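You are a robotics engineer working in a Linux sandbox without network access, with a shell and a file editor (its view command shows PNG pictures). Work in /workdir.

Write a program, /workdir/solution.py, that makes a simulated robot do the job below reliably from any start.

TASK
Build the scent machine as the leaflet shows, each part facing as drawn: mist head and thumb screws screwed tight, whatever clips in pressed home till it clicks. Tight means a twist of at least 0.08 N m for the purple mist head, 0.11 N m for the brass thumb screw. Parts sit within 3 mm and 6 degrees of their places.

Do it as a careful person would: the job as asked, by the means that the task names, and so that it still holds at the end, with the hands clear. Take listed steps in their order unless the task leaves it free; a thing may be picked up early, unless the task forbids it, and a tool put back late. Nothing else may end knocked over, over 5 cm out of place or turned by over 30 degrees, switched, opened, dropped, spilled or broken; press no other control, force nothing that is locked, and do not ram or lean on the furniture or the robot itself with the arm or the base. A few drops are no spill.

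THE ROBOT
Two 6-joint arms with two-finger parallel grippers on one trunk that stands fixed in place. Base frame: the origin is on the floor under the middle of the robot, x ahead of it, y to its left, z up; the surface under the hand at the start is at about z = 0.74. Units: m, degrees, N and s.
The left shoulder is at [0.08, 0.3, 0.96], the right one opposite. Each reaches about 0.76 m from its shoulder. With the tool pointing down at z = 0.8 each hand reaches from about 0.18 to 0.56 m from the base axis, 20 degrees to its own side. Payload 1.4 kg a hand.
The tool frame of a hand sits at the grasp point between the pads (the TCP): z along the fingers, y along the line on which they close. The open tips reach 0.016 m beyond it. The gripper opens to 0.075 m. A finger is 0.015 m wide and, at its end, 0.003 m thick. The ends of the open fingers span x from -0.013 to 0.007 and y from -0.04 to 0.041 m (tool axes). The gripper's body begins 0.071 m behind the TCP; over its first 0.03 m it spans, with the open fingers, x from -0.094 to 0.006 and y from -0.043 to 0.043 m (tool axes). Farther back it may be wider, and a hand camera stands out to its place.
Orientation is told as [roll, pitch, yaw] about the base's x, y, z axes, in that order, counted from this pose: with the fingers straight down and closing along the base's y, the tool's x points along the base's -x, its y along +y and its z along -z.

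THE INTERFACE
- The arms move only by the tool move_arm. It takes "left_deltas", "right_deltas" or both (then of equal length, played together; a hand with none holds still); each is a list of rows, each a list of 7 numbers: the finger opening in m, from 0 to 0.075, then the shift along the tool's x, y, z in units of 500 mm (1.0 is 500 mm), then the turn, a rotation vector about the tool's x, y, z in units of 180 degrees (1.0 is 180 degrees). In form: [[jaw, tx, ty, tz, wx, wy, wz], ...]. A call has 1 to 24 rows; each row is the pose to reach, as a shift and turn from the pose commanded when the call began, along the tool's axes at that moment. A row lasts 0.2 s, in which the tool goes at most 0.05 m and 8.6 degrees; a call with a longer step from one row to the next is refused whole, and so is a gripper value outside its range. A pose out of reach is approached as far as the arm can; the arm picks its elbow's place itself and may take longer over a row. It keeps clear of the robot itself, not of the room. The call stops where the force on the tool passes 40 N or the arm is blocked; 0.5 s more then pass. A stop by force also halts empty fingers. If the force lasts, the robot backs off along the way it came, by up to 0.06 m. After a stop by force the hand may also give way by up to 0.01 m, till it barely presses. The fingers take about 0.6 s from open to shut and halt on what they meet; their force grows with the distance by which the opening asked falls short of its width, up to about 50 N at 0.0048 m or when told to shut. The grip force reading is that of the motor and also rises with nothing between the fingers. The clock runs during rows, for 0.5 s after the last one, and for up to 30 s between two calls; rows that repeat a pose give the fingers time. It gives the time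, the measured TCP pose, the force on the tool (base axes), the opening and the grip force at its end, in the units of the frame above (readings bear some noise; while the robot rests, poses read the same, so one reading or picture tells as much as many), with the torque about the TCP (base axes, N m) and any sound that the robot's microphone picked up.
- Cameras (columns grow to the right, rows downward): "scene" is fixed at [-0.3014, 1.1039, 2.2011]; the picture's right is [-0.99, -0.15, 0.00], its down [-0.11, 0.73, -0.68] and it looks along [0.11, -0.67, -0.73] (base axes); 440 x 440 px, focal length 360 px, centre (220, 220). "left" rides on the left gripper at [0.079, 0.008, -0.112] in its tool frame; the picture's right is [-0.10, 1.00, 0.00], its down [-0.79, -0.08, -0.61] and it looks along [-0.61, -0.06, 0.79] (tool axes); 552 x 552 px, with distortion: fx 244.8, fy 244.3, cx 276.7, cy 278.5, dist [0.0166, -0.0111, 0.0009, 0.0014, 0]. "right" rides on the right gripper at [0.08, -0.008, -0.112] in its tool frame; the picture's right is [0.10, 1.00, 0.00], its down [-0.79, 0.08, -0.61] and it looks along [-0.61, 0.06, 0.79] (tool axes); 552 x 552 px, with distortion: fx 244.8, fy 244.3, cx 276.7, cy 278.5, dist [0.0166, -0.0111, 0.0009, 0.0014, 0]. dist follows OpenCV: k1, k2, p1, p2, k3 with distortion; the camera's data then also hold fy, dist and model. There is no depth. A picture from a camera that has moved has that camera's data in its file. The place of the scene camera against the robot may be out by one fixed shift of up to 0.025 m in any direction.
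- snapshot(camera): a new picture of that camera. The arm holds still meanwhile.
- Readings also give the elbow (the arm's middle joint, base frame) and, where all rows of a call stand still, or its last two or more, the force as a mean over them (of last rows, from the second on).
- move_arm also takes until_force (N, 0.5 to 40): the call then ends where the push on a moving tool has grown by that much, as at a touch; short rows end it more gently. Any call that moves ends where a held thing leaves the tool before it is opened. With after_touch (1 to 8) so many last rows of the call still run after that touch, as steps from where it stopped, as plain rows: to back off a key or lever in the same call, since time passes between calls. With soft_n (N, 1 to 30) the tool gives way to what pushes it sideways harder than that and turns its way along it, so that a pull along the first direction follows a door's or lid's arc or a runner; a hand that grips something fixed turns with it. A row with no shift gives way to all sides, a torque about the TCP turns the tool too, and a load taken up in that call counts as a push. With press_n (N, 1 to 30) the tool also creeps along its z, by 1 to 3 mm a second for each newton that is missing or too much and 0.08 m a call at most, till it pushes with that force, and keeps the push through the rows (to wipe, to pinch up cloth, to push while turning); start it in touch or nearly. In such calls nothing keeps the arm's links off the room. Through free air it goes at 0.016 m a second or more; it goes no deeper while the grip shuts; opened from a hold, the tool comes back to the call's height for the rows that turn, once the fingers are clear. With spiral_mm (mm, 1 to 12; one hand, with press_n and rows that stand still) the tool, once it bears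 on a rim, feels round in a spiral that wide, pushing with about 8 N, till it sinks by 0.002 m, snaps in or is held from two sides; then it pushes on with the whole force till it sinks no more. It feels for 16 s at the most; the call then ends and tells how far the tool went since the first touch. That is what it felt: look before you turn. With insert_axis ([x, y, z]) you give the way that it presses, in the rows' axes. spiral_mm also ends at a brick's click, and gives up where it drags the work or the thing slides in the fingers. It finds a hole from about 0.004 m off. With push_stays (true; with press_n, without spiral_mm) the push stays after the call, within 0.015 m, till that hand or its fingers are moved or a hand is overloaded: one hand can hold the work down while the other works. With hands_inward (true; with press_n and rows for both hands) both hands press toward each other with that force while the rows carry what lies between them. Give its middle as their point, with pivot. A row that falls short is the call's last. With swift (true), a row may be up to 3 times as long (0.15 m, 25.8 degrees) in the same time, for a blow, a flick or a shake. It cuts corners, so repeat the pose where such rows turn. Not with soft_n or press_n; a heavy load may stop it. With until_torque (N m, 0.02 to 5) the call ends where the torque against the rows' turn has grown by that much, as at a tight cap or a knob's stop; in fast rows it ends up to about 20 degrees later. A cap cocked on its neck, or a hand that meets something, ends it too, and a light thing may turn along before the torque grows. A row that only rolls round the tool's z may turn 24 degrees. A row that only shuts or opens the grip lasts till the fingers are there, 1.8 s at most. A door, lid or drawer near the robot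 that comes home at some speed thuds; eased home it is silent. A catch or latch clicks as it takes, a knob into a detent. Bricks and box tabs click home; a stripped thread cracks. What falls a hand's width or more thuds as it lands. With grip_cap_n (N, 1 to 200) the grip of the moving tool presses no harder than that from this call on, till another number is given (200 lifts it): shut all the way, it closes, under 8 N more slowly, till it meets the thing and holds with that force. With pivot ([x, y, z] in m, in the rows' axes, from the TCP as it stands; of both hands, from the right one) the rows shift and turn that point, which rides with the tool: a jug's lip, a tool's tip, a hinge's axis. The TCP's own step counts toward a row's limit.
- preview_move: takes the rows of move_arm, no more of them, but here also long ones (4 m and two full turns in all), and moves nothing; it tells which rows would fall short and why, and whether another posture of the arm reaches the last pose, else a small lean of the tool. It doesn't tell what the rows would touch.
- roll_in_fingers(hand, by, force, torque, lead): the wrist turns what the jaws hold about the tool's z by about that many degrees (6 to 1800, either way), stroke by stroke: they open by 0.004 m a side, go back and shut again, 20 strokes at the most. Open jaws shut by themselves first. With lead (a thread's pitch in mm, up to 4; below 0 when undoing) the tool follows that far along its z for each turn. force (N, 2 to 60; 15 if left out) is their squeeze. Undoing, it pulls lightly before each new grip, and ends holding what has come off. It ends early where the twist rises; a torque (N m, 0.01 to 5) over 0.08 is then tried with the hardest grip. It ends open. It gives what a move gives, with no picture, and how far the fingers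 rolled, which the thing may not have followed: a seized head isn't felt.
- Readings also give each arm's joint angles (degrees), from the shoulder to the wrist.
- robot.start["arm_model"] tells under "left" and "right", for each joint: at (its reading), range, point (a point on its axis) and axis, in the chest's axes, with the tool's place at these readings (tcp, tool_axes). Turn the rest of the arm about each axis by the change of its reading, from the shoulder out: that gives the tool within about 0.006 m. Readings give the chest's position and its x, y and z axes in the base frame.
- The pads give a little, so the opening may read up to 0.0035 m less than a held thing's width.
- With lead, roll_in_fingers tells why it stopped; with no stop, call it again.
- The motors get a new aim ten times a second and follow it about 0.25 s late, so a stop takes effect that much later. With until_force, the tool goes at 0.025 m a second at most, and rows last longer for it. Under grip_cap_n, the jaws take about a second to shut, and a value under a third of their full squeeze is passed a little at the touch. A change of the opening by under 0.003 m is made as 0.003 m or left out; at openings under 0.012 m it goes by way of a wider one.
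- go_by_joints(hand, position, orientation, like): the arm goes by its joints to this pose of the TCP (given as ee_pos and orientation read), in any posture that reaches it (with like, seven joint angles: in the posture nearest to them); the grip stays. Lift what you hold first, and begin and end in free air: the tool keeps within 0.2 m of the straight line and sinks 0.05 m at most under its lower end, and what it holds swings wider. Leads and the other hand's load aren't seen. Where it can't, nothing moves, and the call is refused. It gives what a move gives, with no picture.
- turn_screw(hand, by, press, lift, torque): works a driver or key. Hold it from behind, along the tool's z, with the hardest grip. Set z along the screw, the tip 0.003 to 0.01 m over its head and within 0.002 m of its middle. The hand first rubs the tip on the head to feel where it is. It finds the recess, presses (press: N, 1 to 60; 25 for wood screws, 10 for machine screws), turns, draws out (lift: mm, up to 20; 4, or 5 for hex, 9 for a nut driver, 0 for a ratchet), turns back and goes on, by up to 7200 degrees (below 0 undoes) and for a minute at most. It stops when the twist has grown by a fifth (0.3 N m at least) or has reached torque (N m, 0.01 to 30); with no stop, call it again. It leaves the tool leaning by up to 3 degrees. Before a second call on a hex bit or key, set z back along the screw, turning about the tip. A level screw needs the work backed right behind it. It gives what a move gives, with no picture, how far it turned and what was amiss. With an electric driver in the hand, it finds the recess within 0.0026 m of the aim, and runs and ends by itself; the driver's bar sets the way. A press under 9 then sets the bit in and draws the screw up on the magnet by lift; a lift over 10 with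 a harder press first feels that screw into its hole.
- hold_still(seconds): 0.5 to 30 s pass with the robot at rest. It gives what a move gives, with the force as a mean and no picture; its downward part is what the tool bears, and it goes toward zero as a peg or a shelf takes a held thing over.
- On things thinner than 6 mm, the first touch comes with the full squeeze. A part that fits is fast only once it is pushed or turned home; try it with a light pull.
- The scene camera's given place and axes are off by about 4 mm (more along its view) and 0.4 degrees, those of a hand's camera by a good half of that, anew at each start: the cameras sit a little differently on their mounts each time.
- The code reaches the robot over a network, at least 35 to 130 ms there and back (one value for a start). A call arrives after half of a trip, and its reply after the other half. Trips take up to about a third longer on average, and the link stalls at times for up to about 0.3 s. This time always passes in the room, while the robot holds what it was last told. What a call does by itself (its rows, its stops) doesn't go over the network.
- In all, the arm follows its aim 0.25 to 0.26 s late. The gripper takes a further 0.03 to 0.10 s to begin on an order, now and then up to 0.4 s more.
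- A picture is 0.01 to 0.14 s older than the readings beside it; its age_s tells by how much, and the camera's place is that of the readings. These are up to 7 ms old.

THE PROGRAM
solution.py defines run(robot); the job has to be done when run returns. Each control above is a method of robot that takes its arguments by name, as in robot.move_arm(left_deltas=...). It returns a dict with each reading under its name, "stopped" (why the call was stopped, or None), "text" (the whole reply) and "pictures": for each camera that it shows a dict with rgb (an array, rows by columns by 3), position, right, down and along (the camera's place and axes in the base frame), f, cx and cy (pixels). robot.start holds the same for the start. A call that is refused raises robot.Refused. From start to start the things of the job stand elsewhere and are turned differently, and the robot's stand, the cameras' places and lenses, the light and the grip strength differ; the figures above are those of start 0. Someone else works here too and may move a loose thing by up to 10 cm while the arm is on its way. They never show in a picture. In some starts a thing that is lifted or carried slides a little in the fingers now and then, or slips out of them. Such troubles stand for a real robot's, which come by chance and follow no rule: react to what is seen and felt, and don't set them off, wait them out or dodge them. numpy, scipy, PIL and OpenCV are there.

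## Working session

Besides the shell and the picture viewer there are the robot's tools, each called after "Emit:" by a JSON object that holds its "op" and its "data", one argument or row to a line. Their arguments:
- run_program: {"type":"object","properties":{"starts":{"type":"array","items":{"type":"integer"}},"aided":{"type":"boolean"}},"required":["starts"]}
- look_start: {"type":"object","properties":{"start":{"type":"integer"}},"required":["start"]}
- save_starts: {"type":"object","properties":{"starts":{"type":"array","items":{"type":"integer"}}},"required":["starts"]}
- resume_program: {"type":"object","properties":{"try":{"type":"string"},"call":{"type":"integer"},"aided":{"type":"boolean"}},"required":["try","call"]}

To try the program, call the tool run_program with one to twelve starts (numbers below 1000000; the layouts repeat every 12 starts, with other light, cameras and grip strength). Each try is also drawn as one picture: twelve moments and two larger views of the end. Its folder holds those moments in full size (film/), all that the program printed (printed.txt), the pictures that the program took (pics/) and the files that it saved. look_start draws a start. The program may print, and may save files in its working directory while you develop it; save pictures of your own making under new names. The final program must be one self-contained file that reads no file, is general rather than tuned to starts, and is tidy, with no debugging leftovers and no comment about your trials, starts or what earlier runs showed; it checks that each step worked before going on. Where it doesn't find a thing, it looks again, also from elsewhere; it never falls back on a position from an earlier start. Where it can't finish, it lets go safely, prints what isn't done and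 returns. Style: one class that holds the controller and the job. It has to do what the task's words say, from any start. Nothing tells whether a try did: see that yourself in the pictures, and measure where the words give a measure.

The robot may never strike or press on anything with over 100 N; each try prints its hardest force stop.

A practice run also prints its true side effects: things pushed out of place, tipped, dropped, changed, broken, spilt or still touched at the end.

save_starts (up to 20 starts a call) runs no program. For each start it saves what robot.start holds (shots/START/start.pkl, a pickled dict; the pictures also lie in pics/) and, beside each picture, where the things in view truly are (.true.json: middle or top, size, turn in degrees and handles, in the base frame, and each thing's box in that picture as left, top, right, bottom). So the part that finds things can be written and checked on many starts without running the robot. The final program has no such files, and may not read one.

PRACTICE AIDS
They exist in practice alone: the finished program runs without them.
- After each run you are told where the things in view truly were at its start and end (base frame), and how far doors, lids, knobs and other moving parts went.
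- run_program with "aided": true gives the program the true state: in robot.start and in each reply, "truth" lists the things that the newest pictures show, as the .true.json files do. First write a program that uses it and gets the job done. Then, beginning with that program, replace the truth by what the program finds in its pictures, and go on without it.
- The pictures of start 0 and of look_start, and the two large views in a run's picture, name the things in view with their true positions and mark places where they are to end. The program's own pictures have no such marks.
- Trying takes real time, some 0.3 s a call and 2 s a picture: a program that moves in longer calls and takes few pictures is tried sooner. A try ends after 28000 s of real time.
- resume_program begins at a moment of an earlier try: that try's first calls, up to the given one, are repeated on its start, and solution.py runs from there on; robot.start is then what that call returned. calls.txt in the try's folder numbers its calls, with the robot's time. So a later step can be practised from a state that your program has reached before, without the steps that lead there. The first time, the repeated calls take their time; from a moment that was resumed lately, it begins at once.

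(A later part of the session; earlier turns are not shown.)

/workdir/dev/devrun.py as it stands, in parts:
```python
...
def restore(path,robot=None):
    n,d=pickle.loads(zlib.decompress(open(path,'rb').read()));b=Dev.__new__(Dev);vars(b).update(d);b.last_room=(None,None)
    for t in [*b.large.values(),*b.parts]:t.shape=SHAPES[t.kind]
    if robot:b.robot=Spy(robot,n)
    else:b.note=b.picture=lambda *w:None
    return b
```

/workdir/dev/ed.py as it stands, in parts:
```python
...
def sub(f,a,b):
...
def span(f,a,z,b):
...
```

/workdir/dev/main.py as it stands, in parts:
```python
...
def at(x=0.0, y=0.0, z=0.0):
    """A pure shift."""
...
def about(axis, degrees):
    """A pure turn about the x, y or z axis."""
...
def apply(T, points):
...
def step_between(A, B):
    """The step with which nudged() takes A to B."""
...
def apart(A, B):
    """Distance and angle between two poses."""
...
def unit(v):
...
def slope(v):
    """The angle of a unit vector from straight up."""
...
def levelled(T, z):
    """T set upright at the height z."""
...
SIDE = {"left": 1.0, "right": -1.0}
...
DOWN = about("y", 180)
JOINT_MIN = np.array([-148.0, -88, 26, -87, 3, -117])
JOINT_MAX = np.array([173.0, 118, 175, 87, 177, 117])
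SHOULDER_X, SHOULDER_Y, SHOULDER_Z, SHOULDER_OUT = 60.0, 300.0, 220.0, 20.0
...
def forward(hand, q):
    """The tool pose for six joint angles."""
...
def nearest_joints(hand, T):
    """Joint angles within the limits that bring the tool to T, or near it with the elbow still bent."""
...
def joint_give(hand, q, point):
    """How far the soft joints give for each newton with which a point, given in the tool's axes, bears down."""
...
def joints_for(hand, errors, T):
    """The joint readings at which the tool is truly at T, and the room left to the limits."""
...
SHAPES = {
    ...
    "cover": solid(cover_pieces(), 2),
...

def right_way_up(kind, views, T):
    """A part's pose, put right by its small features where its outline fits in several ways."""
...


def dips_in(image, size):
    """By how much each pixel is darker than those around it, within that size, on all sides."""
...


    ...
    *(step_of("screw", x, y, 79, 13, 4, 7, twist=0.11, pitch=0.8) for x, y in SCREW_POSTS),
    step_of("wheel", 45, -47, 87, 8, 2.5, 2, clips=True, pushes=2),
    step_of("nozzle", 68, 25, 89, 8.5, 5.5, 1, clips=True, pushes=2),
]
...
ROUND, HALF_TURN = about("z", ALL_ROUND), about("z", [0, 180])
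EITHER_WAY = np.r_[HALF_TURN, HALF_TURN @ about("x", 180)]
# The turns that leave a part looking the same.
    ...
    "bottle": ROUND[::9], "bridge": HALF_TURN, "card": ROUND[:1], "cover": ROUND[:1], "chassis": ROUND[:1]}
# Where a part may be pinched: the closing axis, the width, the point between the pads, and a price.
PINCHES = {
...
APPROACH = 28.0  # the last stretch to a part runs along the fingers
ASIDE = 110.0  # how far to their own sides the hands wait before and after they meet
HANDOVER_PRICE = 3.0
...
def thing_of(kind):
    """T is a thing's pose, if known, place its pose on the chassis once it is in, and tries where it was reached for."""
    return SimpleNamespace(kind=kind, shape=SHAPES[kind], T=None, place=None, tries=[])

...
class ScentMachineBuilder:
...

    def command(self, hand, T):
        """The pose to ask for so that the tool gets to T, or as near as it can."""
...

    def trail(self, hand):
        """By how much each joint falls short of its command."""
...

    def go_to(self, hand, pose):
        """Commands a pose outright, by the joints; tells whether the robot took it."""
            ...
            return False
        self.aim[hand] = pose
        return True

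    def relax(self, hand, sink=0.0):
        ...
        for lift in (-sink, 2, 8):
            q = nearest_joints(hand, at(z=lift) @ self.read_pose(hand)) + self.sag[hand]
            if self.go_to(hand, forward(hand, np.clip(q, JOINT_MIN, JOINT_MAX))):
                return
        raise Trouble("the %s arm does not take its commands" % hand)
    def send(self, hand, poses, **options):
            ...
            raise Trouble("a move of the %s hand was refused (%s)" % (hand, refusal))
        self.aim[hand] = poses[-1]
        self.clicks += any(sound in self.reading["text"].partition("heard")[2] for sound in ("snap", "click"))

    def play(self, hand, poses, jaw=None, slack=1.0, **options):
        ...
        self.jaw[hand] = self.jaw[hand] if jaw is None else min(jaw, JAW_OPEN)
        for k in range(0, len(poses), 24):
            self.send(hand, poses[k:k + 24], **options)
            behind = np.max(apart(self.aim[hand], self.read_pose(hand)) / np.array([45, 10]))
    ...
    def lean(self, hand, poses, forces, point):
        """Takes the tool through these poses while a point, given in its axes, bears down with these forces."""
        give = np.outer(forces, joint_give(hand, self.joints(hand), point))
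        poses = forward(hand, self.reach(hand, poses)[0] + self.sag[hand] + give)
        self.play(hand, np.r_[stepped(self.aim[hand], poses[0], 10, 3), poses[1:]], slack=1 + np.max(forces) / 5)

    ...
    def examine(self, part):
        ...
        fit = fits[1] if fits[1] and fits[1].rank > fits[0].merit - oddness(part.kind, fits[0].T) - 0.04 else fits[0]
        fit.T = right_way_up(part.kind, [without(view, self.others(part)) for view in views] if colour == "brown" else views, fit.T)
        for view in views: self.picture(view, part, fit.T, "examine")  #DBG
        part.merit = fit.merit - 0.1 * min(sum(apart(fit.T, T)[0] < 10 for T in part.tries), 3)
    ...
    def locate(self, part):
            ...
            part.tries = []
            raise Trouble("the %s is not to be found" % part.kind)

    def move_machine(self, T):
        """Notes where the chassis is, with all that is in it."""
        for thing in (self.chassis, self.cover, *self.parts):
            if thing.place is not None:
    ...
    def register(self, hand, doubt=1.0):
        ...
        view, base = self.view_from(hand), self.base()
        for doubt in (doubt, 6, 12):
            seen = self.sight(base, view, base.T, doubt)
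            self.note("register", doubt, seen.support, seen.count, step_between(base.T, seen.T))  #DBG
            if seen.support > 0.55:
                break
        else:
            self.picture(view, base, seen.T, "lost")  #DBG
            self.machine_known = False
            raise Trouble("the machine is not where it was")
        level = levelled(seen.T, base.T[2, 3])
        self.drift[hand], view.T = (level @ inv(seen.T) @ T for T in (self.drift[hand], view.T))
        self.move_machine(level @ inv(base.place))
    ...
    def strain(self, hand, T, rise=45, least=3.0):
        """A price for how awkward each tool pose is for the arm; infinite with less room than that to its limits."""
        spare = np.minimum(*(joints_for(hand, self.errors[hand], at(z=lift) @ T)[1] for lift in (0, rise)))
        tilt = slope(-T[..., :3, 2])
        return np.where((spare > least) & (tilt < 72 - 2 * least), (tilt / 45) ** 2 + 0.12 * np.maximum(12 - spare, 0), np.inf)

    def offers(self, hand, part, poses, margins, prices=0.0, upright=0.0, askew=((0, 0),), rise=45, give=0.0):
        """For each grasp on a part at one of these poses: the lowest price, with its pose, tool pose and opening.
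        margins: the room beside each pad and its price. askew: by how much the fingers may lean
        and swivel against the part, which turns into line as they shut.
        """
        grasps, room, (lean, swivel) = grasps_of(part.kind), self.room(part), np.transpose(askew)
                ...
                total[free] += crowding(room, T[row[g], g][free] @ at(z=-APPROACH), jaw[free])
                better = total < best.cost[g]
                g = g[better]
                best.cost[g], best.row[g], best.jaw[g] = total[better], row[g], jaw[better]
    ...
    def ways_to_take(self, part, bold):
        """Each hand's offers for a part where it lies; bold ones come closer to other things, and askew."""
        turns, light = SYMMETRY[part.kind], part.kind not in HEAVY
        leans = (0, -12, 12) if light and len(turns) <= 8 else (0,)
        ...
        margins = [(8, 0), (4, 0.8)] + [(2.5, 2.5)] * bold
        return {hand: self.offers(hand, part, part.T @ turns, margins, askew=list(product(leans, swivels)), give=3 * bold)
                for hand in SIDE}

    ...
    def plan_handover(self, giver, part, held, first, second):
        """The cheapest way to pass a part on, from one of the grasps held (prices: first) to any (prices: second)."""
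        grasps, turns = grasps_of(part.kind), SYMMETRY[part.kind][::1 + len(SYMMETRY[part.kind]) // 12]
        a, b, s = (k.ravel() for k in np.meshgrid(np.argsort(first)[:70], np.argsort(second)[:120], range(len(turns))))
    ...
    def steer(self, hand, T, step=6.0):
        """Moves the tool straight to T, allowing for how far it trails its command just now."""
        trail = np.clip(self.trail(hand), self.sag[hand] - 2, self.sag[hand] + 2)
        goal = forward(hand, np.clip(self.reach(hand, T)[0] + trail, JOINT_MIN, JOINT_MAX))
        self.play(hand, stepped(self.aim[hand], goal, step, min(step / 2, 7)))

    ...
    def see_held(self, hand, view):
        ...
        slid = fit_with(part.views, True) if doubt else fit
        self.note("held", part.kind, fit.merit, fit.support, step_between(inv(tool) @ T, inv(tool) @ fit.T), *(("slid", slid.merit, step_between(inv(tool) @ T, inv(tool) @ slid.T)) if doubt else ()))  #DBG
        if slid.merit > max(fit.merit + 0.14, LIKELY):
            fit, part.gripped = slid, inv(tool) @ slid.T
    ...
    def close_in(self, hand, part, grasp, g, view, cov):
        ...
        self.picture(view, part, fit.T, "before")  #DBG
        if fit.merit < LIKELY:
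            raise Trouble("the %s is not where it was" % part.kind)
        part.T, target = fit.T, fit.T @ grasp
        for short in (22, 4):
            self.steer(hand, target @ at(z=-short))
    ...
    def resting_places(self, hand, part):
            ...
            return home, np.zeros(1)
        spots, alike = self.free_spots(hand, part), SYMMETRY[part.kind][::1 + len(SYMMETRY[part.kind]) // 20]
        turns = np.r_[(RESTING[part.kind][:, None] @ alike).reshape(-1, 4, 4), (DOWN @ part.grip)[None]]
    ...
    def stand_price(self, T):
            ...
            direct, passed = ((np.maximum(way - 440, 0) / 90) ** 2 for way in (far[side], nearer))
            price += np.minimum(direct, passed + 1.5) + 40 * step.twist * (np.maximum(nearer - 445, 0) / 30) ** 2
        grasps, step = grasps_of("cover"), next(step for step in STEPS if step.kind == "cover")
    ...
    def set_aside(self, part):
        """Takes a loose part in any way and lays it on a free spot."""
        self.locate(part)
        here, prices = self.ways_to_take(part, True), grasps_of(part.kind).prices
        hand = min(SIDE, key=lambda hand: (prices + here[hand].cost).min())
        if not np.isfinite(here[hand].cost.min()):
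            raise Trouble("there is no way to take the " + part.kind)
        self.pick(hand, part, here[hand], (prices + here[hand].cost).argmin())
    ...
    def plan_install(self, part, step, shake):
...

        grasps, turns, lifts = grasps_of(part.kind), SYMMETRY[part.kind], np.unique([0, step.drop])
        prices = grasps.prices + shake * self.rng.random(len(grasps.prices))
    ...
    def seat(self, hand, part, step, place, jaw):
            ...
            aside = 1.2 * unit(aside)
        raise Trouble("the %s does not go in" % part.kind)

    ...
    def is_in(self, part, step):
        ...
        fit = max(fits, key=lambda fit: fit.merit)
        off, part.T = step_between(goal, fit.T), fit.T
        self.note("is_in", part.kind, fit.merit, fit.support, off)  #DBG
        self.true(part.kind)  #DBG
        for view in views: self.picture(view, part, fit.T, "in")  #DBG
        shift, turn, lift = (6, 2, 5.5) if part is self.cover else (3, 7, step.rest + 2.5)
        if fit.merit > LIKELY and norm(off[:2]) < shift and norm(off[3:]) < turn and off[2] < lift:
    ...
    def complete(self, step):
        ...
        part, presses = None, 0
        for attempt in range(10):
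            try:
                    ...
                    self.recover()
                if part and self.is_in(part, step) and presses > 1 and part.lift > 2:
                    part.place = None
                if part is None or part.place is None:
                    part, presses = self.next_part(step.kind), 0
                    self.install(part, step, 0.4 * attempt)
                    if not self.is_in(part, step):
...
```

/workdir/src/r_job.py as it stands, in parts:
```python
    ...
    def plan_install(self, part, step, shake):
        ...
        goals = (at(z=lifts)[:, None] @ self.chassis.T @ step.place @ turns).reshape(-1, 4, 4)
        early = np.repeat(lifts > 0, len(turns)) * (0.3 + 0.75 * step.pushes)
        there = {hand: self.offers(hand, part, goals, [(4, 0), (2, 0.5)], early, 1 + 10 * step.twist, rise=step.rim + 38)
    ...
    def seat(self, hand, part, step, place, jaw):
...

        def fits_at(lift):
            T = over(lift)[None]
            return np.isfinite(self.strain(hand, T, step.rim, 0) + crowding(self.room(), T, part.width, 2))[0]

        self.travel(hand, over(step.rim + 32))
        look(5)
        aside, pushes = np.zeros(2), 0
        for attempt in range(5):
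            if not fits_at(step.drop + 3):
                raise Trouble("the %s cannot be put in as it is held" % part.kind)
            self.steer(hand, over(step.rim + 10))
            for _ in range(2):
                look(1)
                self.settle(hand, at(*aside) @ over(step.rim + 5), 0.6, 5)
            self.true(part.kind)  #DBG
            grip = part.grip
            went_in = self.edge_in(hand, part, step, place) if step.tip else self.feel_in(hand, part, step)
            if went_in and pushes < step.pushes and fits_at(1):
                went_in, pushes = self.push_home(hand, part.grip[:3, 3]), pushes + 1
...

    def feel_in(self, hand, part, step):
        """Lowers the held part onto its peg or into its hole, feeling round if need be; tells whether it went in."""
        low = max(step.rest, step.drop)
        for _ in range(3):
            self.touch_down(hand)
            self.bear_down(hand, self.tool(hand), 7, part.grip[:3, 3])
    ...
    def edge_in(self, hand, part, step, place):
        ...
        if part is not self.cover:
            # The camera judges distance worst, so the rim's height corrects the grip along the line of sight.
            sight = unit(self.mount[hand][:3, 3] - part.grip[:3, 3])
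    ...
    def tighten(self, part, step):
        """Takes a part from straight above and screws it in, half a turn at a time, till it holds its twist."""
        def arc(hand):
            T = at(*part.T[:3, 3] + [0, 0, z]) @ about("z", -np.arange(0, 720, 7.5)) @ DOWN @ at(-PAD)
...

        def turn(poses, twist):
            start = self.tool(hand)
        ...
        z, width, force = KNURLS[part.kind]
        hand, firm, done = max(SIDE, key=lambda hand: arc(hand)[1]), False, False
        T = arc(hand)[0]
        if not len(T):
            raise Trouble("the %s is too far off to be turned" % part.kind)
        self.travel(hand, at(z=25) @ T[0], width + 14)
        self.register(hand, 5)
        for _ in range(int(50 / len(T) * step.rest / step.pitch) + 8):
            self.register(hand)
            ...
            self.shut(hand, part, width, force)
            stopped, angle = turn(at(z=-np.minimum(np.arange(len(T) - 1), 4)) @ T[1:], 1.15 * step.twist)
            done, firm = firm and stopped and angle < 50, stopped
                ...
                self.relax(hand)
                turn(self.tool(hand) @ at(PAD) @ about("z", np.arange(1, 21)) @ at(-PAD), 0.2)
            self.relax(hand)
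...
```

```bash
cd /workdir; grep -n "POSSIBLE" src/[a-e]*.py | head -3; sed -n '/^def likeness/,/^def climb/p' src/d_search.py; python3 dev/st.py 046 'held .* slid' | cut -c1-150 | head -50; python3 dev/lg.py 046_start59 366 386 >/dev/null
```

```text
src/d_search.py:23:SURE, LIKELY, POSSIBLE = 1.0, 0.6, 0.45  # merits of a fit
def likeness(views, shape, T, others=None):
    """How well a solid at each pose explains the colours: 1 if they fill its outline and end there."""
    points, labels = templates(shape)
    total, weights = 0.0, 0.05
    for view in views:
        toward = np.einsum("nij,ni->nj", T[:, :3, :3], view.T[:3, 3] - T[:, :3, 3])
        k = (toward @ directions().T).argmax(1)
        world = apply(T, points[k])
        flat = pixel_index(view.free, project(view, world)[0])
        clear = view.free.take(flat)
        if others is not None:
            clear = in_sight(view, world.reshape(-1, 3), others).reshape(flat.shape)
        fits = colour_table().take(view.codes.take(flat) * len(COLOURS) + labels[k]) * clear
        inner, outer = clear[:, :INNER].sum(1), clear[:, INNER:].sum(1)
        weight = inner / INNER * 200 / np.maximum(norm(toward, axis=1), 150)
        total += weight * (fits[:, :INNER].sum(1) / (inner + 2) - fits[:, INNER:].sum(1) / (outer + 2))
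        weights += weight
    return total / weights


def climb(score, T, cov, rng, rounds=8, tries=40):
== 046_start54 done ['0'] ['17']
 s #130  held strap 1.01 0.57 [-0.04 0.73 -1.35 0.22 1.4 0.97] slid 1.20 [-3. 0.46 4.66 2.67 -1.92 1. ]
 s4 #369  held card 1.07 0.61 [ 1.51 0.28 1. -3.16 1.07 2.02] slid 1.29 [ 1.9 0.1 1.41 -9.18 1.93 1.28]
 s7 #505  held fan 0.88 0.60 [-0.31 -0.03 0.49 -0.09 -0.37 -0.21] slid 1.11 [ 1.59 -0.08 3.95 -0.31 -1.74 0.28]
 s8 #548  held bottle 0.90 0.50 [ 1.54 -0.12 0.29 1. 1.67 -0.56] slid 1.17 [ 2.08 -0.27 1.09 -0.01 -4.18 -0.08]
 s9 #600  held pump 0.71 0.70 [ 0.94 -0.03 1.23 -0.01 -3.36 -0.05] slid 0.87 [-1.1 0.29 5.39 -0.4 -0.84 -1.07]
 s9 #632  held pump 0.17 0.14 [-0.37 -0.35 0.41 0.5 -0.6 -0.17] slid 0.67 [-6.73 0.48 1.1 -0.69 -3.63 0.17]
 s11 #735  held bridge 0.92 0.72 [ 1.38 0.05 -0.07 -0.07 0.08 0.63] slid 1.10 [-0.27 0.18 4.31 1.95 -0.17 1.25]
 s16 #1371  held wheel 0.61 0.49 [-1.52 -0.18 0.13 0.15 -1.7 -0.01] slid 0.80 [-1.41 -0.32 -0.41 -0.09 8.32 0.14]
== 046_start55 done ['0'] ['4']
 s4 #454  held card 1.15 0.70 [ 0.62 0.55 1.81 -5.55 -2.09 2.84] slid 1.31 [ 0.88 0.29 1.21 -10.51 0.4 1.9 ]
== 046_start56 done ['0'] ['14']
 s4 #353  held card 1.08 0.70 [ 1.68 0.01 -2.88 -1.03 0.89 -0.22] slid 1.29 [ 0.34 0.1 -2.42 3.63 1.62 -0.91]
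 s4 #373  held card 0.94 0.67 [-1.12 -0.08 -0.58 0.56 -3.44 0.84] slid 1.24 [-1.03 -0.04 -2.18 0.44 -0.5 0.13]
 s9 #595  held pump 0.25 0.20 [-0.12 -0.06 1.05 0.07 -1.17 -0.01] slid 0.80 [-5.2 0.23 -0.06 -0.34 -2.04 -0.53]
 s11 #675  held bridge 1.04 0.90 [ 0.18 -0.05 0.77 0.08 1.73 0.31] slid 1.06 [ 0.12 -0.06 0.86 0.19 1.74 0.34]
 s15 #1158  held screw 0.33 0.14 [-0.12 0.01 0.44 -0.05 -1.62 0.02] slid 1.39 [-2.71 0.21 -2.11 -0.17 0.29 -0. ]
== 046_start57 done ['0'] ['13']
 s7 #848  held fan 0.86 0.68 [ 0.33 -0.59 0.55 1.03 -0.92 0.6 ] slid 0.98 [-0.38 0.22 3.58 1.16 -2.23 -1.38]
 s7 #909  held fan 0.72 0.54 [ 2.66 -1.43 1.25 2.66 4.88 -0.83] slid 0.80 [-0.45 -0.32 0.68 -0.74 -1.53 -0.05]
 s7 #920  held fan 0.48 0.44 [ 3.93 -1.65 0.66 3.1 6.73 -0.57] slid 0.76 [-0.32 -0.41 0.69 -0.84 -1.25 0.27]
 s7 #947  held fan 0.87 0.72 [-0.64 0.26 3.55 1.02 1.38 -0.14] slid 0.93 [-0.94 0.99 4.12 1.01 1.41 -2.12]
 s7 #977  held fan 0.74 0.62 [ 1.98 -0.14 1.81 1.69 5.12 -1.34] slid 0.86 [ 4.58 -0.91 2.53 0.29 10.56 0.05]
 s7 #983  held fan 0.59 0.56 [ 2.56 0.03 1.36 0.03 5.78 -0.16] slid 0.70 [ 0.47 0.08 0.31 0.09 -1.7 -0.2 ]
 s7 #1008  held fan 0.76 0.64 [ 0.79 0.15 2.55 0.34 3.41 -0.29] slid 0.84 [-0.48 0.21 1.71 0.23 0.56 -0.39]
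 s8 #1074  held bottle 0.96 0.71 [-1.74 -0.27 2.33 1.09 1.31 0.75] slid 1.09 [ -4.45 -0.1 -5.86 -0.34 -26.88 -0.53]
== 046_start58 done ['0'] ['17']
 s14 #1213  held screw 0.99 0.84 [-1.81 -0.07 3.52 0.13 1.71 -0.01] slid 1.10 [ -1.93 -0.68 -1.6 -0.12 -29.07 -1.07]
 s14 #1219  held screw 0.98 0.88 [-1.83 -0.18 3.58 0.03 2.14 0.05] slid 0.98 [-1.3 -0.23 2.86 -0.1 2.68 0.22]
 s14 #1228  held screw 1.05 0.88 [-1.72 -0.2 3.49 0.06 2.3 0.05] slid 1.05 [-1.21 -0.18 2.79 -0.04 2.77 0.15]
== 046_start59 done ['0'] ['17']
 s2 #253  held cell 0.59 0.38 [-0.98 0.16 0.94 0.05 -2.24 0.98] slid 1.31 [ 1.39 -0.27 4.03 0.63 0.65 2.46]
 s3 #317  held cell 0.93 0.90 [ 0.09 -0.15 2.73 0.31 2.31 0.6 ] slid 0.93 [-0.21 -0.06 3.24 0.28 2.3 0.48]
 s4 #379  held card 0.68 0.64 [ 0.24 0.01 0.08 -0.24 -0.6 0.5 ] slid 1.05 [ 9.05 0.02 7.8 -1.85 28.14 1.88]
 s4 #453  held card 0.45 0.45 [-3. 0.65 3.63 2.31 -2.15 -2.05] slid 0.47 [-3.89 0.34 5.05 4.24 -2.54 -1.76]
 s16 #1487  held wheel 1.24 0.83 [-1.89 0. 1.19 0.12 6.11 -0. ] slid 1.25 [-1.5 0.04 0.63 0.4 6.6 -0.1 ]
```

View /workdir/pics/m.png

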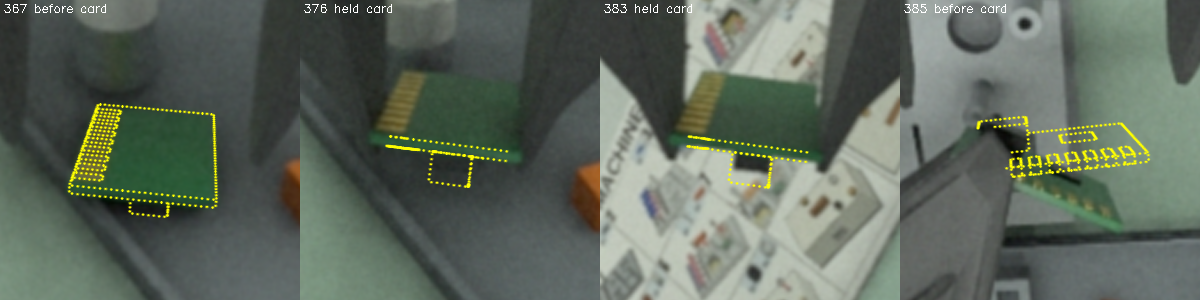

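```bash
cd /workdir; cat dev/ed.py
cd dev; python3 - <<'E'
from ed import *
# --- reach limits, commands
sub('a',"JOINT_MAX = np.array([173.0, 118, 175, 87, 177, 117])","JOINT_MAX = np.array([173.0, 118, 143, 87, 177, 117])  # with the elbow folded farther, the hand meets the body")
span('o','    def command(self, hand, T):','    def trail(self, hand):','''    def command(self, hand, T, give=0.0):
        """The pose to ask for so that the tool gets to T, or as near as it can, where the joints give that much."""
        return forward(hand, nearest_joints(hand, forward(hand, self.reach(hand, T)[0] + self.sag[hand] + give)))

''')
sub('o','''        give = np.outer(forces, joint_give(hand, self.joints(hand), point))
        poses = forward(hand, self.reach(hand, poses)[0] + self.sag[hand] + give)
''','''        poses = self.command(hand, poses, np.outer(forces, joint_give(hand, self.joints(hand), point)))
''')
sub('q','''        trail = np.clip(self.trail(hand), self.sag[hand] - 2, self.sag[hand] + 2)
        goal = forward(hand, np.clip(self.reach(hand, T)[0] + trail, JOINT_MIN, JOINT_MAX))
''','''        goal = self.command(hand, T, np.clip(self.trail(hand) - self.sag[hand], -2, 2))
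''')
sub('o','''            q = nearest_joints(hand, at(z=lift) @ self.read_pose(hand)) + self.sag[hand]
            if self.go_to(hand, forward(hand, np.clip(q, JOINT_MIN, JOINT_MAX))):
''','''            q = nearest_joints(hand, at(z=lift) @ self.read_pose(hand)) + self.sag[hand]
            if self.go_to(hand, forward(hand, nearest_joints(hand, forward(hand, q)))):
''')
sub('o','''        for k in range(0, len(poses), 24):
            self.send(''','''        poses = np.r_[stepped(self.aim[hand], poses[0], 48, 8)[:-1], poses]
        for k in range(0, len(poses), 24):
            self.send(''')
sub('o','''        self.aim[hand] = pose
        return True
''','''        self.took(hand, pose)
        return True
''')
sub('o','''        self.aim[hand] = poses[-1]
        self.clicks += any(sound in self.reading["text"].partition("heard")[2] for sound in ("snap", "click"))
''','''        self.took(hand, poses[-1])
''')
sub('o','''    def go_to(self, hand, pose):''','''    def took(self, hand, pose):
        """Notes a command that the robot has carried out, and any click that it heard meanwhile."""
        self.aim[hand] = pose
        self.clicks += any(sound in self.reading["text"].partition("heard")[2] for sound in ("snap", "click"))

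    def go_to(self, hand, pose):''')
sub('q','''        spare = np.minimum(*(joints_for(hand, self.errors[hand], at(z=lift) @ T)[1] for lift in (0, rise)))
        tilt = slope(-T[..., :3, 2])
        return np.where((spare > least) & (tilt < 72 - 2 * least), (tilt / 45) ** 2 + 0.12 * np.maximum(12 - spare, 0), np.inf)
''','''        (q, spare), (_, above) = (joints_for(hand, self.errors[hand], at(z=lift) @ T) for lift in (0, rise))
        spare, tilt = np.minimum(spare, above), slope(-T[..., :3, 2])
        price = (tilt / 45) ** 2 + 0.12 * np.maximum(12 - spare, 0) + (np.maximum(48 - q[..., 2], 0) / 12) ** 2
        return np.where((spare > least) & (tilt < 72 - 2 * least), price, np.inf)
''')
# --- which way is up
span('f','EITHER_WAY = ','# Where a part may be pinched','''OVER = about("x", [0, 180])
EITHER_WAY = (HALF_TURN[:, None] @ OVER).reshape(-1, 4, 4)
# The turns by which a part may be taken for itself.
SYMMETRY = {kind: ROUND for kind in ("pump", "tube", "mist head", "screw", "wheel", "nozzle")} | {
    "cell": about("x", ALL_ROUND), "strap": HALF_TURN, "filter": EITHER_WAY,
    "fan": np.r_[EITHER_WAY, EITHER_WAY @ about("y", 90)],
    "bottle": ROUND[::9], "bridge": HALF_TURN, "card": ROUND[:1], "cover": ROUND[:1], "chassis": ROUND[:1]}
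# Parts whose top the cameras cannot tell from their other sides, and the turns that they miss.
LOOK_ALIKE = {"strap": OVER, "wheel": OVER, "filter": OVER, "fan": SYMMETRY["fan"]}
''')
span('d','def right_way_up','def dips_in','''def right_way_up(kind, views, T, up=(0, 0, 1)):
    """A part's pose, put right by its small features where its outline fits in several ways, else with its top up."""
    side = {"bridge": holes_side, "bottle": neck_side, "filter": pleats_way}.get(kind)
    poses = (T @ side(views, T) if side else T) @ LOOK_ALIKE.get(kind, np.eye(4)[None])
    return poses[(poses[:, :3, 2] @ up).argmax()]


''')
sub('p','''        fit.T = right_way_up(part.kind, [without(view, self.others(part)) for view in views] if colour == "brown" else views, fit.T)
''','''        plain = [without(view, self.others(part)) for view in views] if colour == "brown" else views
        fit.T = right_way_up(part.kind, plain, fit.T, part.T[:3, 2])
''')
sub('m','''    return SimpleNamespace(kind=kind, shape=SHAPES[kind], T=None, place=None, tries=[])''','''    return SimpleNamespace(kind=kind, shape=SHAPES[kind], turns=SYMMETRY.get(kind), T=None, place=None, tries=[], misfits=0)''')
sub('q',"turns, light = SYMMETRY[part.kind], part.kind not in HEAVY","turns, light = part.turns, part.kind not in HEAVY")
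sub('q',"grasps, turns = grasps_of(part.kind), SYMMETRY[part.kind][::1 + len(SYMMETRY[part.kind]) // 12]","grasps, turns = grasps_of(part.kind), part.turns[::1 + len(part.turns) // 12]")
sub('q',"SYMMETRY[part.kind][::1 + len(SYMMETRY[part.kind]) // 20]","part.turns[::1 + len(part.turns) // 20]")
sub('r',"grasps_of(part.kind), SYMMETRY[part.kind], np.unique","grasps_of(part.kind), part.turns, np.unique")
sub('p','''            raise Trouble("the %s is not to be found" % part.kind)
''','''            raise Trouble("the %s is not to be found" % part.kind)
        part.turns = SYMMETRY[part.kind]
        if part.kind in LOOK_ALIKE and part.T[2, 2] > 0.9:
            part.turns = part.turns[part.turns[:, 2, 2] > 0.9]
''')
sub('r','''        self.locate(part)
        part.tries.append(part.T)
''','''        self.locate(part)
        if kind in ("strap", "wheel") and part.misfits:  # these go on one way up only
            part.T, part.misfits = part.T @ OVER[1], 0
        part.tries.append(part.T)
''')
sub('r','''                if part and self.is_in(part, step) and presses > 1 and part.lift > 2:
                    part.place = None
''','''                if part and self.is_in(part, step) and presses > 1 and (part.lift > 2 or step.kind == "strap"):
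                    part.place, part.misfits = None, part.lift <= 2
''')
sub('r','''        raise Trouble("the %s does not go in" % part.kind)''','''        part.misfits = part.kind == "wheel"
        raise Trouble("the %s does not go in" % part.kind)''')
sub('r',"for attempt in range(10):","for attempt in range(14):")
sub('r',"self.install(part, step, 0.4 * attempt)","self.install(part, step, 0.4 * min(attempt, 6))")
# --- is_in ignores the spin of round parts
sub('r','''        off, part.T = step_between(goal, fit.T), fit.T
''','''        off, part.T = step_between(goal, fit.T), fit.T
        if len(part.turns) > 8:
            axis = goal[:3, 0 if part.kind == "cell" else 2]
            off[3:] -= axis * (axis @ off[3:])
''')
# --- register keeps its best fit
span('p','        for doubt in (doubt, 6, 12):','        level = levelled(seen.T, base.T[2, 3])','''        seen = self.sight(base, view, base.T, doubt)
        for wider in (6, 12):
            if seen.support < 0.55:
                seen = max(seen, self.sight(base, view, base.T, wider), key=lambda seen: seen.support)
        self.note("register", doubt, seen.support, seen.count, step_between(base.T, seen.T))  #DBG
        if seen.support < 0.49:
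            self.picture(view, base, seen.T, "lost")  #DBG
            self.machine_known = False
            raise Trouble("the machine is not where it was")
''')
sub('q',"if slid.merit > max(fit.merit + 0.14, LIKELY):","if slid.merit > max(fit.merit + 0.14, LIKELY) and slid.support > fit.support + 0.04:")
sub('q','''*(("slid", slid.merit, ''','''*(("slid", slid.merit, slid.support, ''')
E
grep -n "def in_sight" -A22 ../src/[a-d]*.py
```

```text
"""sub(file, old, new): exact unique replacement in src/; span(file, start, end, new): replaces from start up to (not including) end"""
import glob
def path(f): return glob.glob('/workdir/src/%s*.py'%f)[0]
def sub(f,a,b):
    s=open(path(f)).read();assert s.count(a)==1,(f,s.count(a),a[:70]);open(path(f),'w').write(s.replace(a,b))
def span(f,a,z,b):
    s=open(path(f)).read();assert s.count(a)==1,(f,s.count(a),a[:70]);i=s.index(a);j=s.index(z,i+1) if z else len(s);open(path(f),'w').write(s[:i]+b+s[j:])
../src/c_vision.py:24:def in_sight(view, points, things):
../src/c_vision.py-25-    """Which points are inside the picture and hidden neither by the gripper nor by these things."""
../src/c_vision.py-26-    clear = pick_pixels(view.free, project(view, points)[0]) > 0
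../src/c_vision.py-27-    eye = view.T[:3, 3]
../src/c_vision.py-28-    for thing in (*things, *view.screens):
../src/c_vision.py-29-        i = np.flatnonzero(clear)
../src/c_vision.py-30-        rays, middle = points[i] - eye, thing.T[:3, 3] - eye
../src/c_vision.py-31-        distance = norm(rays, axis=1)
../src/c_vision.py-32-        rays /= distance[:, None]
../src/c_vision.py-33-        near = middle @ middle - (rays @ middle) ** 2 < thing.shape.radius ** 2
../src/c_vision.py-34-        if near.any():
../src/c_vision.py-35-            run = cast(thing.shape, apply(inv(thing.T), eye[None])[0], rays[near] @ thing.T[:3, :3])[0]
../src/c_vision.py-36-            clear[i[near]] = run > distance[near] - 3
../src/c_vision.py-37-    return clear
../src/c_vision.py-38-
../src/c_vision.py-39-
../src/c_vision.py-40-def visible_edges(view, shape, T, others):
../src/c_vision.py-41-    """The edge samples of a solid that a view shows, and which way is outward at its outline."""
../src/c_vision.py-42-    eye = apply(inv(T), view.T[None, :3, 3])[0]
../src/c_vision.py-43-    rays = shape.points - eye
../src/c_vision.py-44-    facing = np.einsum("ijk,ik->ij", shape.normals, rays) < 0
../src/c_vision.py-45-    i = np.flatnonzero((facing[:, 0] != facing[:, 1]) | facing[:, 0] & shape.sharp)
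../src/c_vision.py-46-    i = i[in_sight(view, apply(T, shape.points[i]), others)]
```

```bash
cd /workdir/dev; python3 - <<'E'
from ed import *
sub('f','''ASIDE = 110.0''','''SIGHT_LINE = np.linspace([79, 0, -112 - APPROACH], [0, 0, 8], 16)[:-2]  # from the camera, before that stretch
ASIDE = 110.0''')
sub('q','''askew=((0, 0),), rise=45, give=0.0):''','''askew=((0, 0),), rise=45, give=0.0, blind=0.0):''')
sub('q','''        and swivel against the part, which turns into line as they shut.
''','''        and swivel against the part, which turns into line as they shut. blind: the price for
        not having the part in sight on the way.
''')
sub('q','''                better = total < best.cost[g]
''','''                total += blind * (gap_over(room[1], apply(T[row[g], g], SIGHT_LINE)) < 0)
                better = total < best.cost[g]
''')
sub('q','''        return {hand: self.offers(hand, part, part.T @ turns, margins, askew=list(product(leans, swivels)), give=3 * bold)
                for hand in SIDE}''','''        askew = list(product(leans, swivels))
        return {hand: self.offers(hand, part, part.T @ turns, margins, askew=askew, give=3 * bold, blind=2.5 * light)
                for hand in SIDE}''')
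sub('q','''        if fit.merit < LIKELY:
            raise Trouble("the %s is not where it was" % part.kind)
        part.T, target = fit.T, fit.T @ grasp
''','''        if fit.merit > POSSIBLE + 0.05:
            part.T = fit.T
        elif in_sight(view, apply(part.T, hull_points(part.kind)), self.others(part)).mean() > 0.4 or self.together:
            raise Trouble("the %s is not where it was" % part.kind)
        target = part.T @ grasp
''')
sub('f','''step_of("wheel", 45, -47, 87, 8, 2.5, 2, clips=True, pushes=2)''','''step_of("wheel", 45, -47, 87, 8, 2.5, 2, clips=True, pushes=4)''')
sub('f','''step_of("nozzle", 68, 25, 89, 8.5, 5.5, 1, clips=True, pushes=2)''','''step_of("nozzle", 68, 25, 89, 8.5, 5.5, 1, clips=True, pushes=4)''')
sub('r',"(0.3 + 0.75 * step.pushes)","(1.8 if step.pushes else 0.3)")
span('r','        def fits_at(lift):','            self.steer(hand, over(step.rim + 10))','''        def fits_at(lift):
            T = at(z=lift) @ self.chassis.T @ place @ part.turns @ inv(part.grip)
            return np.isfinite(self.strain(hand, T, step.rim, 0) + crowding(self.room(), T, part.width, 2))

        def come_over():
            self.travel(hand, over(step.rim + 32))
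            look(5)

        come_over()
        aside, pushes = np.zeros(2), 0
        for attempt in range(5):
            fitting = fits_at(step.drop + 3)
            if not fitting.any():
                raise Trouble("the %s cannot be put in as it is held" % part.kind)
            if not fitting[0]:
                place = place @ min(part.turns[fitting], key=lambda turn: apart(turn, np.eye(4))[1])
                come_over()
''')
sub('r','''            grip = part.grip
            went_in =''','''            if step.kind == "screw":
                self.touch_beside(hand, part, step)
                self.settle(hand, at(*aside) @ over(step.rim + 4), 0.6, 5)
                self.true(part.kind)  #DBG
            grip = part.grip
            went_in =''')
sub('r',"pushes < step.pushes and fits_at(1):","pushes < step.pushes and fits_at(1)[0]:")
sub('r','''    def feel_in(self, hand, part, step):''','''    def gauge(self, hand, part, step):
        """Corrects the grip on a part that bears on its rim, along the line of sight: the camera judges distance worst."""
        sight = unit(self.mount[hand][:3, 3] - part.grip[:3, 3])
        error = np.clip(step.rim - self.lift_of(hand, step), -5, 5) / max(self.tool(hand)[2, :3] @ sight, 0.7)
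        part.grip, part.gripped = (at(*0.8 * error * sight) @ grip for grip in (part.grip, part.gripped))

    def touch_beside(self, hand, part, step):
        """Touches the cover beside a hole with the held part, to learn at what height the hole begins."""
        start = at(*9 * unit((self.chassis.T - part.T)[:2, 3])) @ self.tool(hand)
        self.steer(hand, start)
        self.touch_down(hand)
        self.gauge(hand, part, step)
        self.drift[hand] = at(z=step.rim - self.lift_of(hand, step)) @ self.drift[hand]
        self.relax(hand)
        self.slide(hand, at(z=6) @ self.tool(hand), 3.0)

    def feel_in(self, hand, part, step):''')
span('r','''            # The camera judges distance worst''','''        for _ in range(3):
            before =''','''            self.gauge(hand, part, step)
''')
span('r','''        def arc(hand):''','''        def turn(poses, twist):''','''        def arc(hand, lean):
            T = at(*part.T[:3, 3] + [0, 0, z - 12]) @ about("z", -np.arange(0, 720, 7.5)) @ DOWN
            T = T @ about("y", -lean) @ at(-PAD, 0, -12)
            q, spare = self.reach(hand, T)
            runs = np.array([np.cumprod(spare[k:k + 24] > 5).sum() for k in range(48)])
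            k = np.argmax(runs - np.abs(SIDE[hand] * q[:48, 5] - 88) / 1000)
            return T[k:k + runs[k]], runs[k] - lean / 3 + np.min(spare[k:k + max(runs[k], 1)], initial=16) / 4

''')
sub('r','''        """Takes a part from straight above and screws it in, half a turn at a time, till it holds its twist."""''','''        """Screws a part in, half a turn at a time, till it holds its twist; far from the shoulder, the hand leans."""''')
span('r','''        hand, firm, done = max(SIDE''','''        self.travel(hand, at(z=25) @ T[0], width + 14)''','''        hand, lean = max(product(SIDE, (0, 6, 12)), key=lambda way: arc(*way)[1])
        T, firm, done = arc(hand, lean)[0], False, False
        self.note("arc", hand, lean, len(T), [round(arc(hand, a)[1], 1) for a in (0, 6, 12)])  #DBG
        if len(T) < 7:
            raise Trouble("the %s is too far off to be turned" % part.kind)
''')
sub('r','''            T = arc(hand)[0]
            if not len(T):
                break''','''            T = arc(hand, lean)[0]
            if len(T) < 5:
                break''')
sub('r','''turn(at(z=-np.minimum(np.arange(len(T) - 1), 4)) @ T[1:], 1.15 * step.twist)''','''turn(at(z=-np.minimum(np.arange(len(T)), 4)) @ T, 1.15 * step.twist)''')
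sub('r','''                turn(self.tool(hand) @ at(PAD) @ about("z", np.arange(1, 21)) @ at(-PAD), 0.2)''','''                axis = at(*apply(self.tool(hand), np.array([[PAD, 0, 12]]))[0])
                turn(axis @ about("z", -np.arange(1, 21)) @ inv(axis) @ self.tool(hand), 0.2)''')
sub('r',"int(50 / len(T) * step.rest / step.pitch) + 8","int(50 / (len(T) - 1) * step.rest / step.pitch) + 8")
sub('q',"40 * step.twist * (np.maximum(nearer - 445, 0) / 30) ** 2","40 * step.twist * (np.maximum(nearer - 450, 0) / 30) ** 2")
E
python3 build.py; cat t_plan.py; sed -n '/def tighten/,/the job/p' ../src/r_job.py; python3 st.py 046 'CHECKPOINT s(5|14|15|16|17) ' | cut -c1-60 | tr '\n' ' '
```

```text
"""offline: plans the whole job on the found poses of each layout"""
from t_find import *
def found(n,again=False):
    b=stock(n);f=f'found{n}.pkl'
    if again or not os.path.exists(f):
        b.search(b.parts,b.views,[]);print(n,report(b));pickle.dump([p.T for p in b.parts],open(f,'wb'))
    for p,T in zip(b.parts,pickle.load(open(f,'rb'))):p.T=T
    b.chassis.place=np.eye(4);b.stand=np.eye(4);b.held=dict.fromkeys(SIDE);b.drift={h:np.eye(4) for h in SIDE};b.rng=np.random.default_rng(0);b.cover.tries=[]
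    return b
def down(b,p,o,h=None,g=None):
    if h is None:
        here=b.ways_to_take(p,True);pr=grasps_of(p.kind).prices;h=min(SIDE,key=lambda h:(pr+here[h].cost).min());g=(pr+here[h].cost).argmin()
    p.grip=inv(grasps_of(p.kind).poses[g]);p.width=grasps_of(p.kind).widths[g];p.home=p.T;b.held[h]=p
    T,c=b.resting_places(h,p);c=c+b.strain(h,T);k=np.argsort(c)[:3000];c=c[k]+crowding(b.room(),at(z=2)@T[k],min(p.width+10,75));b.held[h]=None
    P=T[k[c.argmin()]]@p.grip
    if not np.isfinite(c.min()) or c.min()>7:o.append('[down %s %.1f %s]'%(p.kind,c.min(),P[:3,3].round()))
    return P
def plan_all(b):
    o=[];t=time.time();pl=b.plan_stand()
    if pl:
        aside=[p for p in b.others(*b.large.values()) if beside_chassis(pl.stand,p)<ELBOW_ROOM]
        o.append('stand %.0f %s aside %s'%(pl.cost,step_between(np.eye(4),pl.stand)[[0,1,5]].round(),[p.kind for p in aside]));b.stand=pl.stand
        for p in aside:
            p.T=down(b,p,o)
        b.move_machine(pl.stand)
    for step in STEPS:
        if os.environ.get('K'):b.note=(lambda *w:print(fmt(w))) if step.kind in os.environ['K'] else (lambda *w:None)
        L=[p for p in(*b.parts,b.cover) if p.kind==step.kind and p.place is None and p.T is not None]
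        if not L:o.append(step.kind+' MISSING');continue
        p=max(L,key=lambda p:p.T[2,3]);pl=b.plan_install(p,step,0)
        o.append('%s %.1f%s'%(step.kind[:4],pl.cost,'DOWN' if pl.passes is None else 'H'*len(pl.passes)))
        if np.isfinite(pl.cost):
            P=down(b,p,o,pl.hand,pl.g)
            if pl.passes is None:p.T=P;pl=b.plan_install(p,step,0);o.append('-> %.1f%s'%(pl.cost,'DOWN' if pl.passes is None else 'H'*len(pl.passes)))
        p.place=step.place;p.T=b.chassis.T@step.place
    return ' '.join(o)+' (%.0fs)'%(time.time()-t)
if __name__=='__main__':
    for n in sys.argv[1:]:
        if n!='again':print(n,plan_all(found(n,'again' in sys.argv)),flush=True)
    def tighten(self, part, step):
        """Screws a part in, half a turn at a time, till it holds its twist; far from the shoulder, the hand leans."""
        def arc(hand, lean):
            T = at(*part.T[:3, 3] + [0, 0, z - 12]) @ about("z", -np.arange(0, 720, 7.5)) @ DOWN
            T = T @ about("y", -lean) @ at(-PAD, 0, -12)
            q, spare = self.reach(hand, T)
            runs = np.array([np.cumprod(spare[k:k + 24] > 5).sum() for k in range(48)])
            k = np.argmax(runs - np.abs(SIDE[hand] * q[:48, 5] - 88) / 1000)
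            return T[k:k + runs[k]], runs[k] - lean / 3 + np.min(spare[k:k + max(runs[k], 1)], initial=16) / 4

        def turn(poses, twist):
            start = self.tool(hand)
            self.send(hand, self.command(hand, poses), until_torque=twist)
            self.note("turned", apart(start, self.tool(hand))[1], self.tool(hand)[2, 3] - part.T[2, 3], self.reading[hand + "_torque"])  #DBG
            return "torque" in (self.reading["stopped"] or ""), apart(start, self.tool(hand))[1]

        z, width, force = KNURLS[part.kind]
        hand, lean = max(product(SIDE, (0, 6, 12)), key=lambda way: arc(*way)[1])
        T, firm, done = arc(hand, lean)[0], False, False
        self.note("arc", hand, lean, len(T), [round(arc(hand, a)[1], 1) for a in (0, 6, 12)])  #DBG
        if len(T) < 7:
            raise Trouble("the %s is too far off to be turned" % part.kind)
        self.travel(hand, at(z=25) @ T[0], width + 14)
        self.register(hand, 5)
        for _ in range(int(50 / (len(T) - 1) * step.rest / step.pitch) + 8):
            self.register(hand)
            T = arc(hand, lean)[0]
            if len(T) < 5:
                break
            self.steer(hand, T[0], 3)
            self.settle(hand, T[0], 1.0)
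            self.shut(hand, part, width, force)
            stopped, angle = turn(at(z=-np.minimum(np.arange(len(T)), 4)) @ T, 1.15 * step.twist)
            done, firm = firm and stopped and angle < 50, stopped
            if stopped and not done:
                self.relax(hand)
                axis = at(*apply(self.tool(hand), np.array([[PAD, 0, 12]]))[0])
                turn(axis @ about("z", -np.arange(1, 21)) @ inv(axis) @ self.tool(hand), 0.2)
            self.relax(hand)
            self.set_jaw(hand, width + 14)
            if done:
                break
            self.play(hand, self.command(hand, at(z=3) @ T[apart(T, self.tool(hand))[1].argmin()::-1]))
        self.slide(hand, at(z=30) @ self.tool(hand))
        if not (self.is_in(part, step) and part.lift < 2 and done):
            raise Trouble("the %s is not tight" % part.kind)

    # ------------------------------------------------------------ the job
== 046_start54 done ['0'] ['17']  s4 #408  CHECKPOINT s5 call 408 clock 684 real 604 cpu 136  s13 #1004  CHECKPOINT s14 call 1004 clock 1600 real 1231 cp  s14 #1180  CHECKPOINT s15 call 1180 clock 1919 real 1437 cp  s15 #1346  CHECKPOINT s16 call 1346 clock 2220 real 1645 cp  s16 #1402  CHECKPOINT s17 call 1402 clock 2298 real 1691 cp == 046_start55 done ['0'] ['4']  s4 #496  CHECKPOINT s5 call 496 clock 814 real 635 cpu 117 == 046_start56 done ['0'] ['14']  s4 #396  CHECKPOINT s5 call 396 clock 655 real 565 cpu 116  s13 #968  CHECKPOINT s14 call 968 clock 1582 real 1174 cpu   s14 #1142  CHECKPOINT s15 call 1142 clock 1885 real 1378 cp == 046_start57 done ['0'] ['13']  s4 #728  CHECKPOINT s5 call 728 clock 1296 real 1017 cpu 20  s13 #1430  CHECKPOINT s14 call 1430 clock 2358 real 1721 cp == 046_start58 done ['0'] ['17']  s4 #580  CHECKPOINT s5 call 580 clock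 958 real 741 cpu 130  s13 #1094  CHECKPOINT s14 call 1094 clock 1724 real 1260 cp  s14 #1379  CHECKPOINT s15 call 1379 clock 2236 real 1596 cp  s15 #1557  CHECKPOINT s16 call 1557 clock 2562 real 1797 cp  s16 #1596  CHECKPOINT s17 call 1596 clock 2618 real 1829 cp == 046_start59 done ['0'] ['17']  s4 #494  CHECKPOINT s5 call 494 clock 843 real 707 cpu 140  s13 #1121  CHECKPOINT s14 call 1121 clock 1846 real 1394 cp  s14 #1300  CHECKPOINT s15 call 1300 clock 2224 real 1657 cp  s15 #1466  CHECKPOINT s16 call 1466 clock 2541 real 1880 cp  s16 #1508  CHECKPOINT s17 call 1508 clock 2604 real 1919 cp 
```

```bash
cd /workdir/dev; python3 - <<'E'
s=open('devrun.py').read()
s=s.replace("    for t in [*b.large.values(),*b.parts]:t.shape=SHAPES[t.kind]\n    if robot","    for t in [*b.large.values(),*b.parts]:\n        t.shape=SHAPES[t.kind]\n        if not hasattr(t,'turns'):t.turns=SYMMETRY.get(t.kind);t.misfits=0\n    if robot")
open('devrun.py','w').write(s)
s=open('t_plan.py').read()
s=s.replace("p=max(L,key=lambda p:p.T[2,3]);pl=","""p=max(L,key=lambda p:p.T[2,3])
        if p.kind in LOOK_ALIKE:
            P=p.T@LOOK_ALIKE[p.kind];p.T=P[P[:,2,2].argmax()]
            if p.T[2,2]>.9:p.turns=p.turns[p.turns[:,2,2]>.9]
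            if p.kind in os.environ.get('FLIP',''):p.T=p.T@OVER[1]
        pl=""")
open('t_plan.py','w').write(s)
E
ls found*.pkl | tr '\n' ' '; (timeout 550 python3 t_plan.py 48 49 50 51 52 53 > /tmp/a.txt 2>&1 &  FLIP=strap,wheel timeout 550 python3 t_plan.py 42 43 44 45 46 47 > /tmp/b.txt 2>&1; wait); cat /tmp/a.txt /tmp/b.txt
```

```text
found36.pkl found37.pkl found38.pkl found39.pkl found40.pkl found41.pkl found42.pkl found43.pkl found44.pkl found45.pkl found46.pkl found47.pkl found48.pkl found49.pkl found50.pkl found51.pkl found52.pkl found53.pkl Traceback (most recent call last):
  File "/workdir/dev/t_plan.py", line 44, in <module>
    if n!='again':print(n,plan_all(found(n,'again' in sys.argv)),flush=True)
                          ~~~~~~~~^^^^^^^^^^^^^^^^^^^^^^^^^^^^^^
  File "/workdir/dev/t_plan.py", line 35, in plan_all
    pl=b.plan_install(p,step,0)
  File "/workdir/dev/main.py", line 2082, in plan_install
    grasps, turns, lifts = grasps_of(part.kind), part.turns, np.unique([0, step.drop])
                                                 ^^^^^^^^^^
AttributeError: 'types.SimpleNamespace' object has no attribute 'turns'
Traceback (most recent call last):
  File "/workdir/dev/t_plan.py", line 44, in <module>
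    if n!='again':print(n,plan_all(found(n,'again' in sys.argv)),flush=True)
                          ~~~~~~~~^^^^^^^^^^^^^^^^^^^^^^^^^^^^^^
  File "/workdir/dev/t_plan.py", line 35, in plan_all
    pl=b.plan_install(p,step,0)
  File "/workdir/dev/main.py", line 2082, in plan_install
    grasps, turns, lifts = grasps_of(part.kind), part.turns, np.unique([0, step.drop])
                                                 ^^^^^^^^^^
AttributeError: 'types.SimpleNamespace' object has no attribute 'turns'
```

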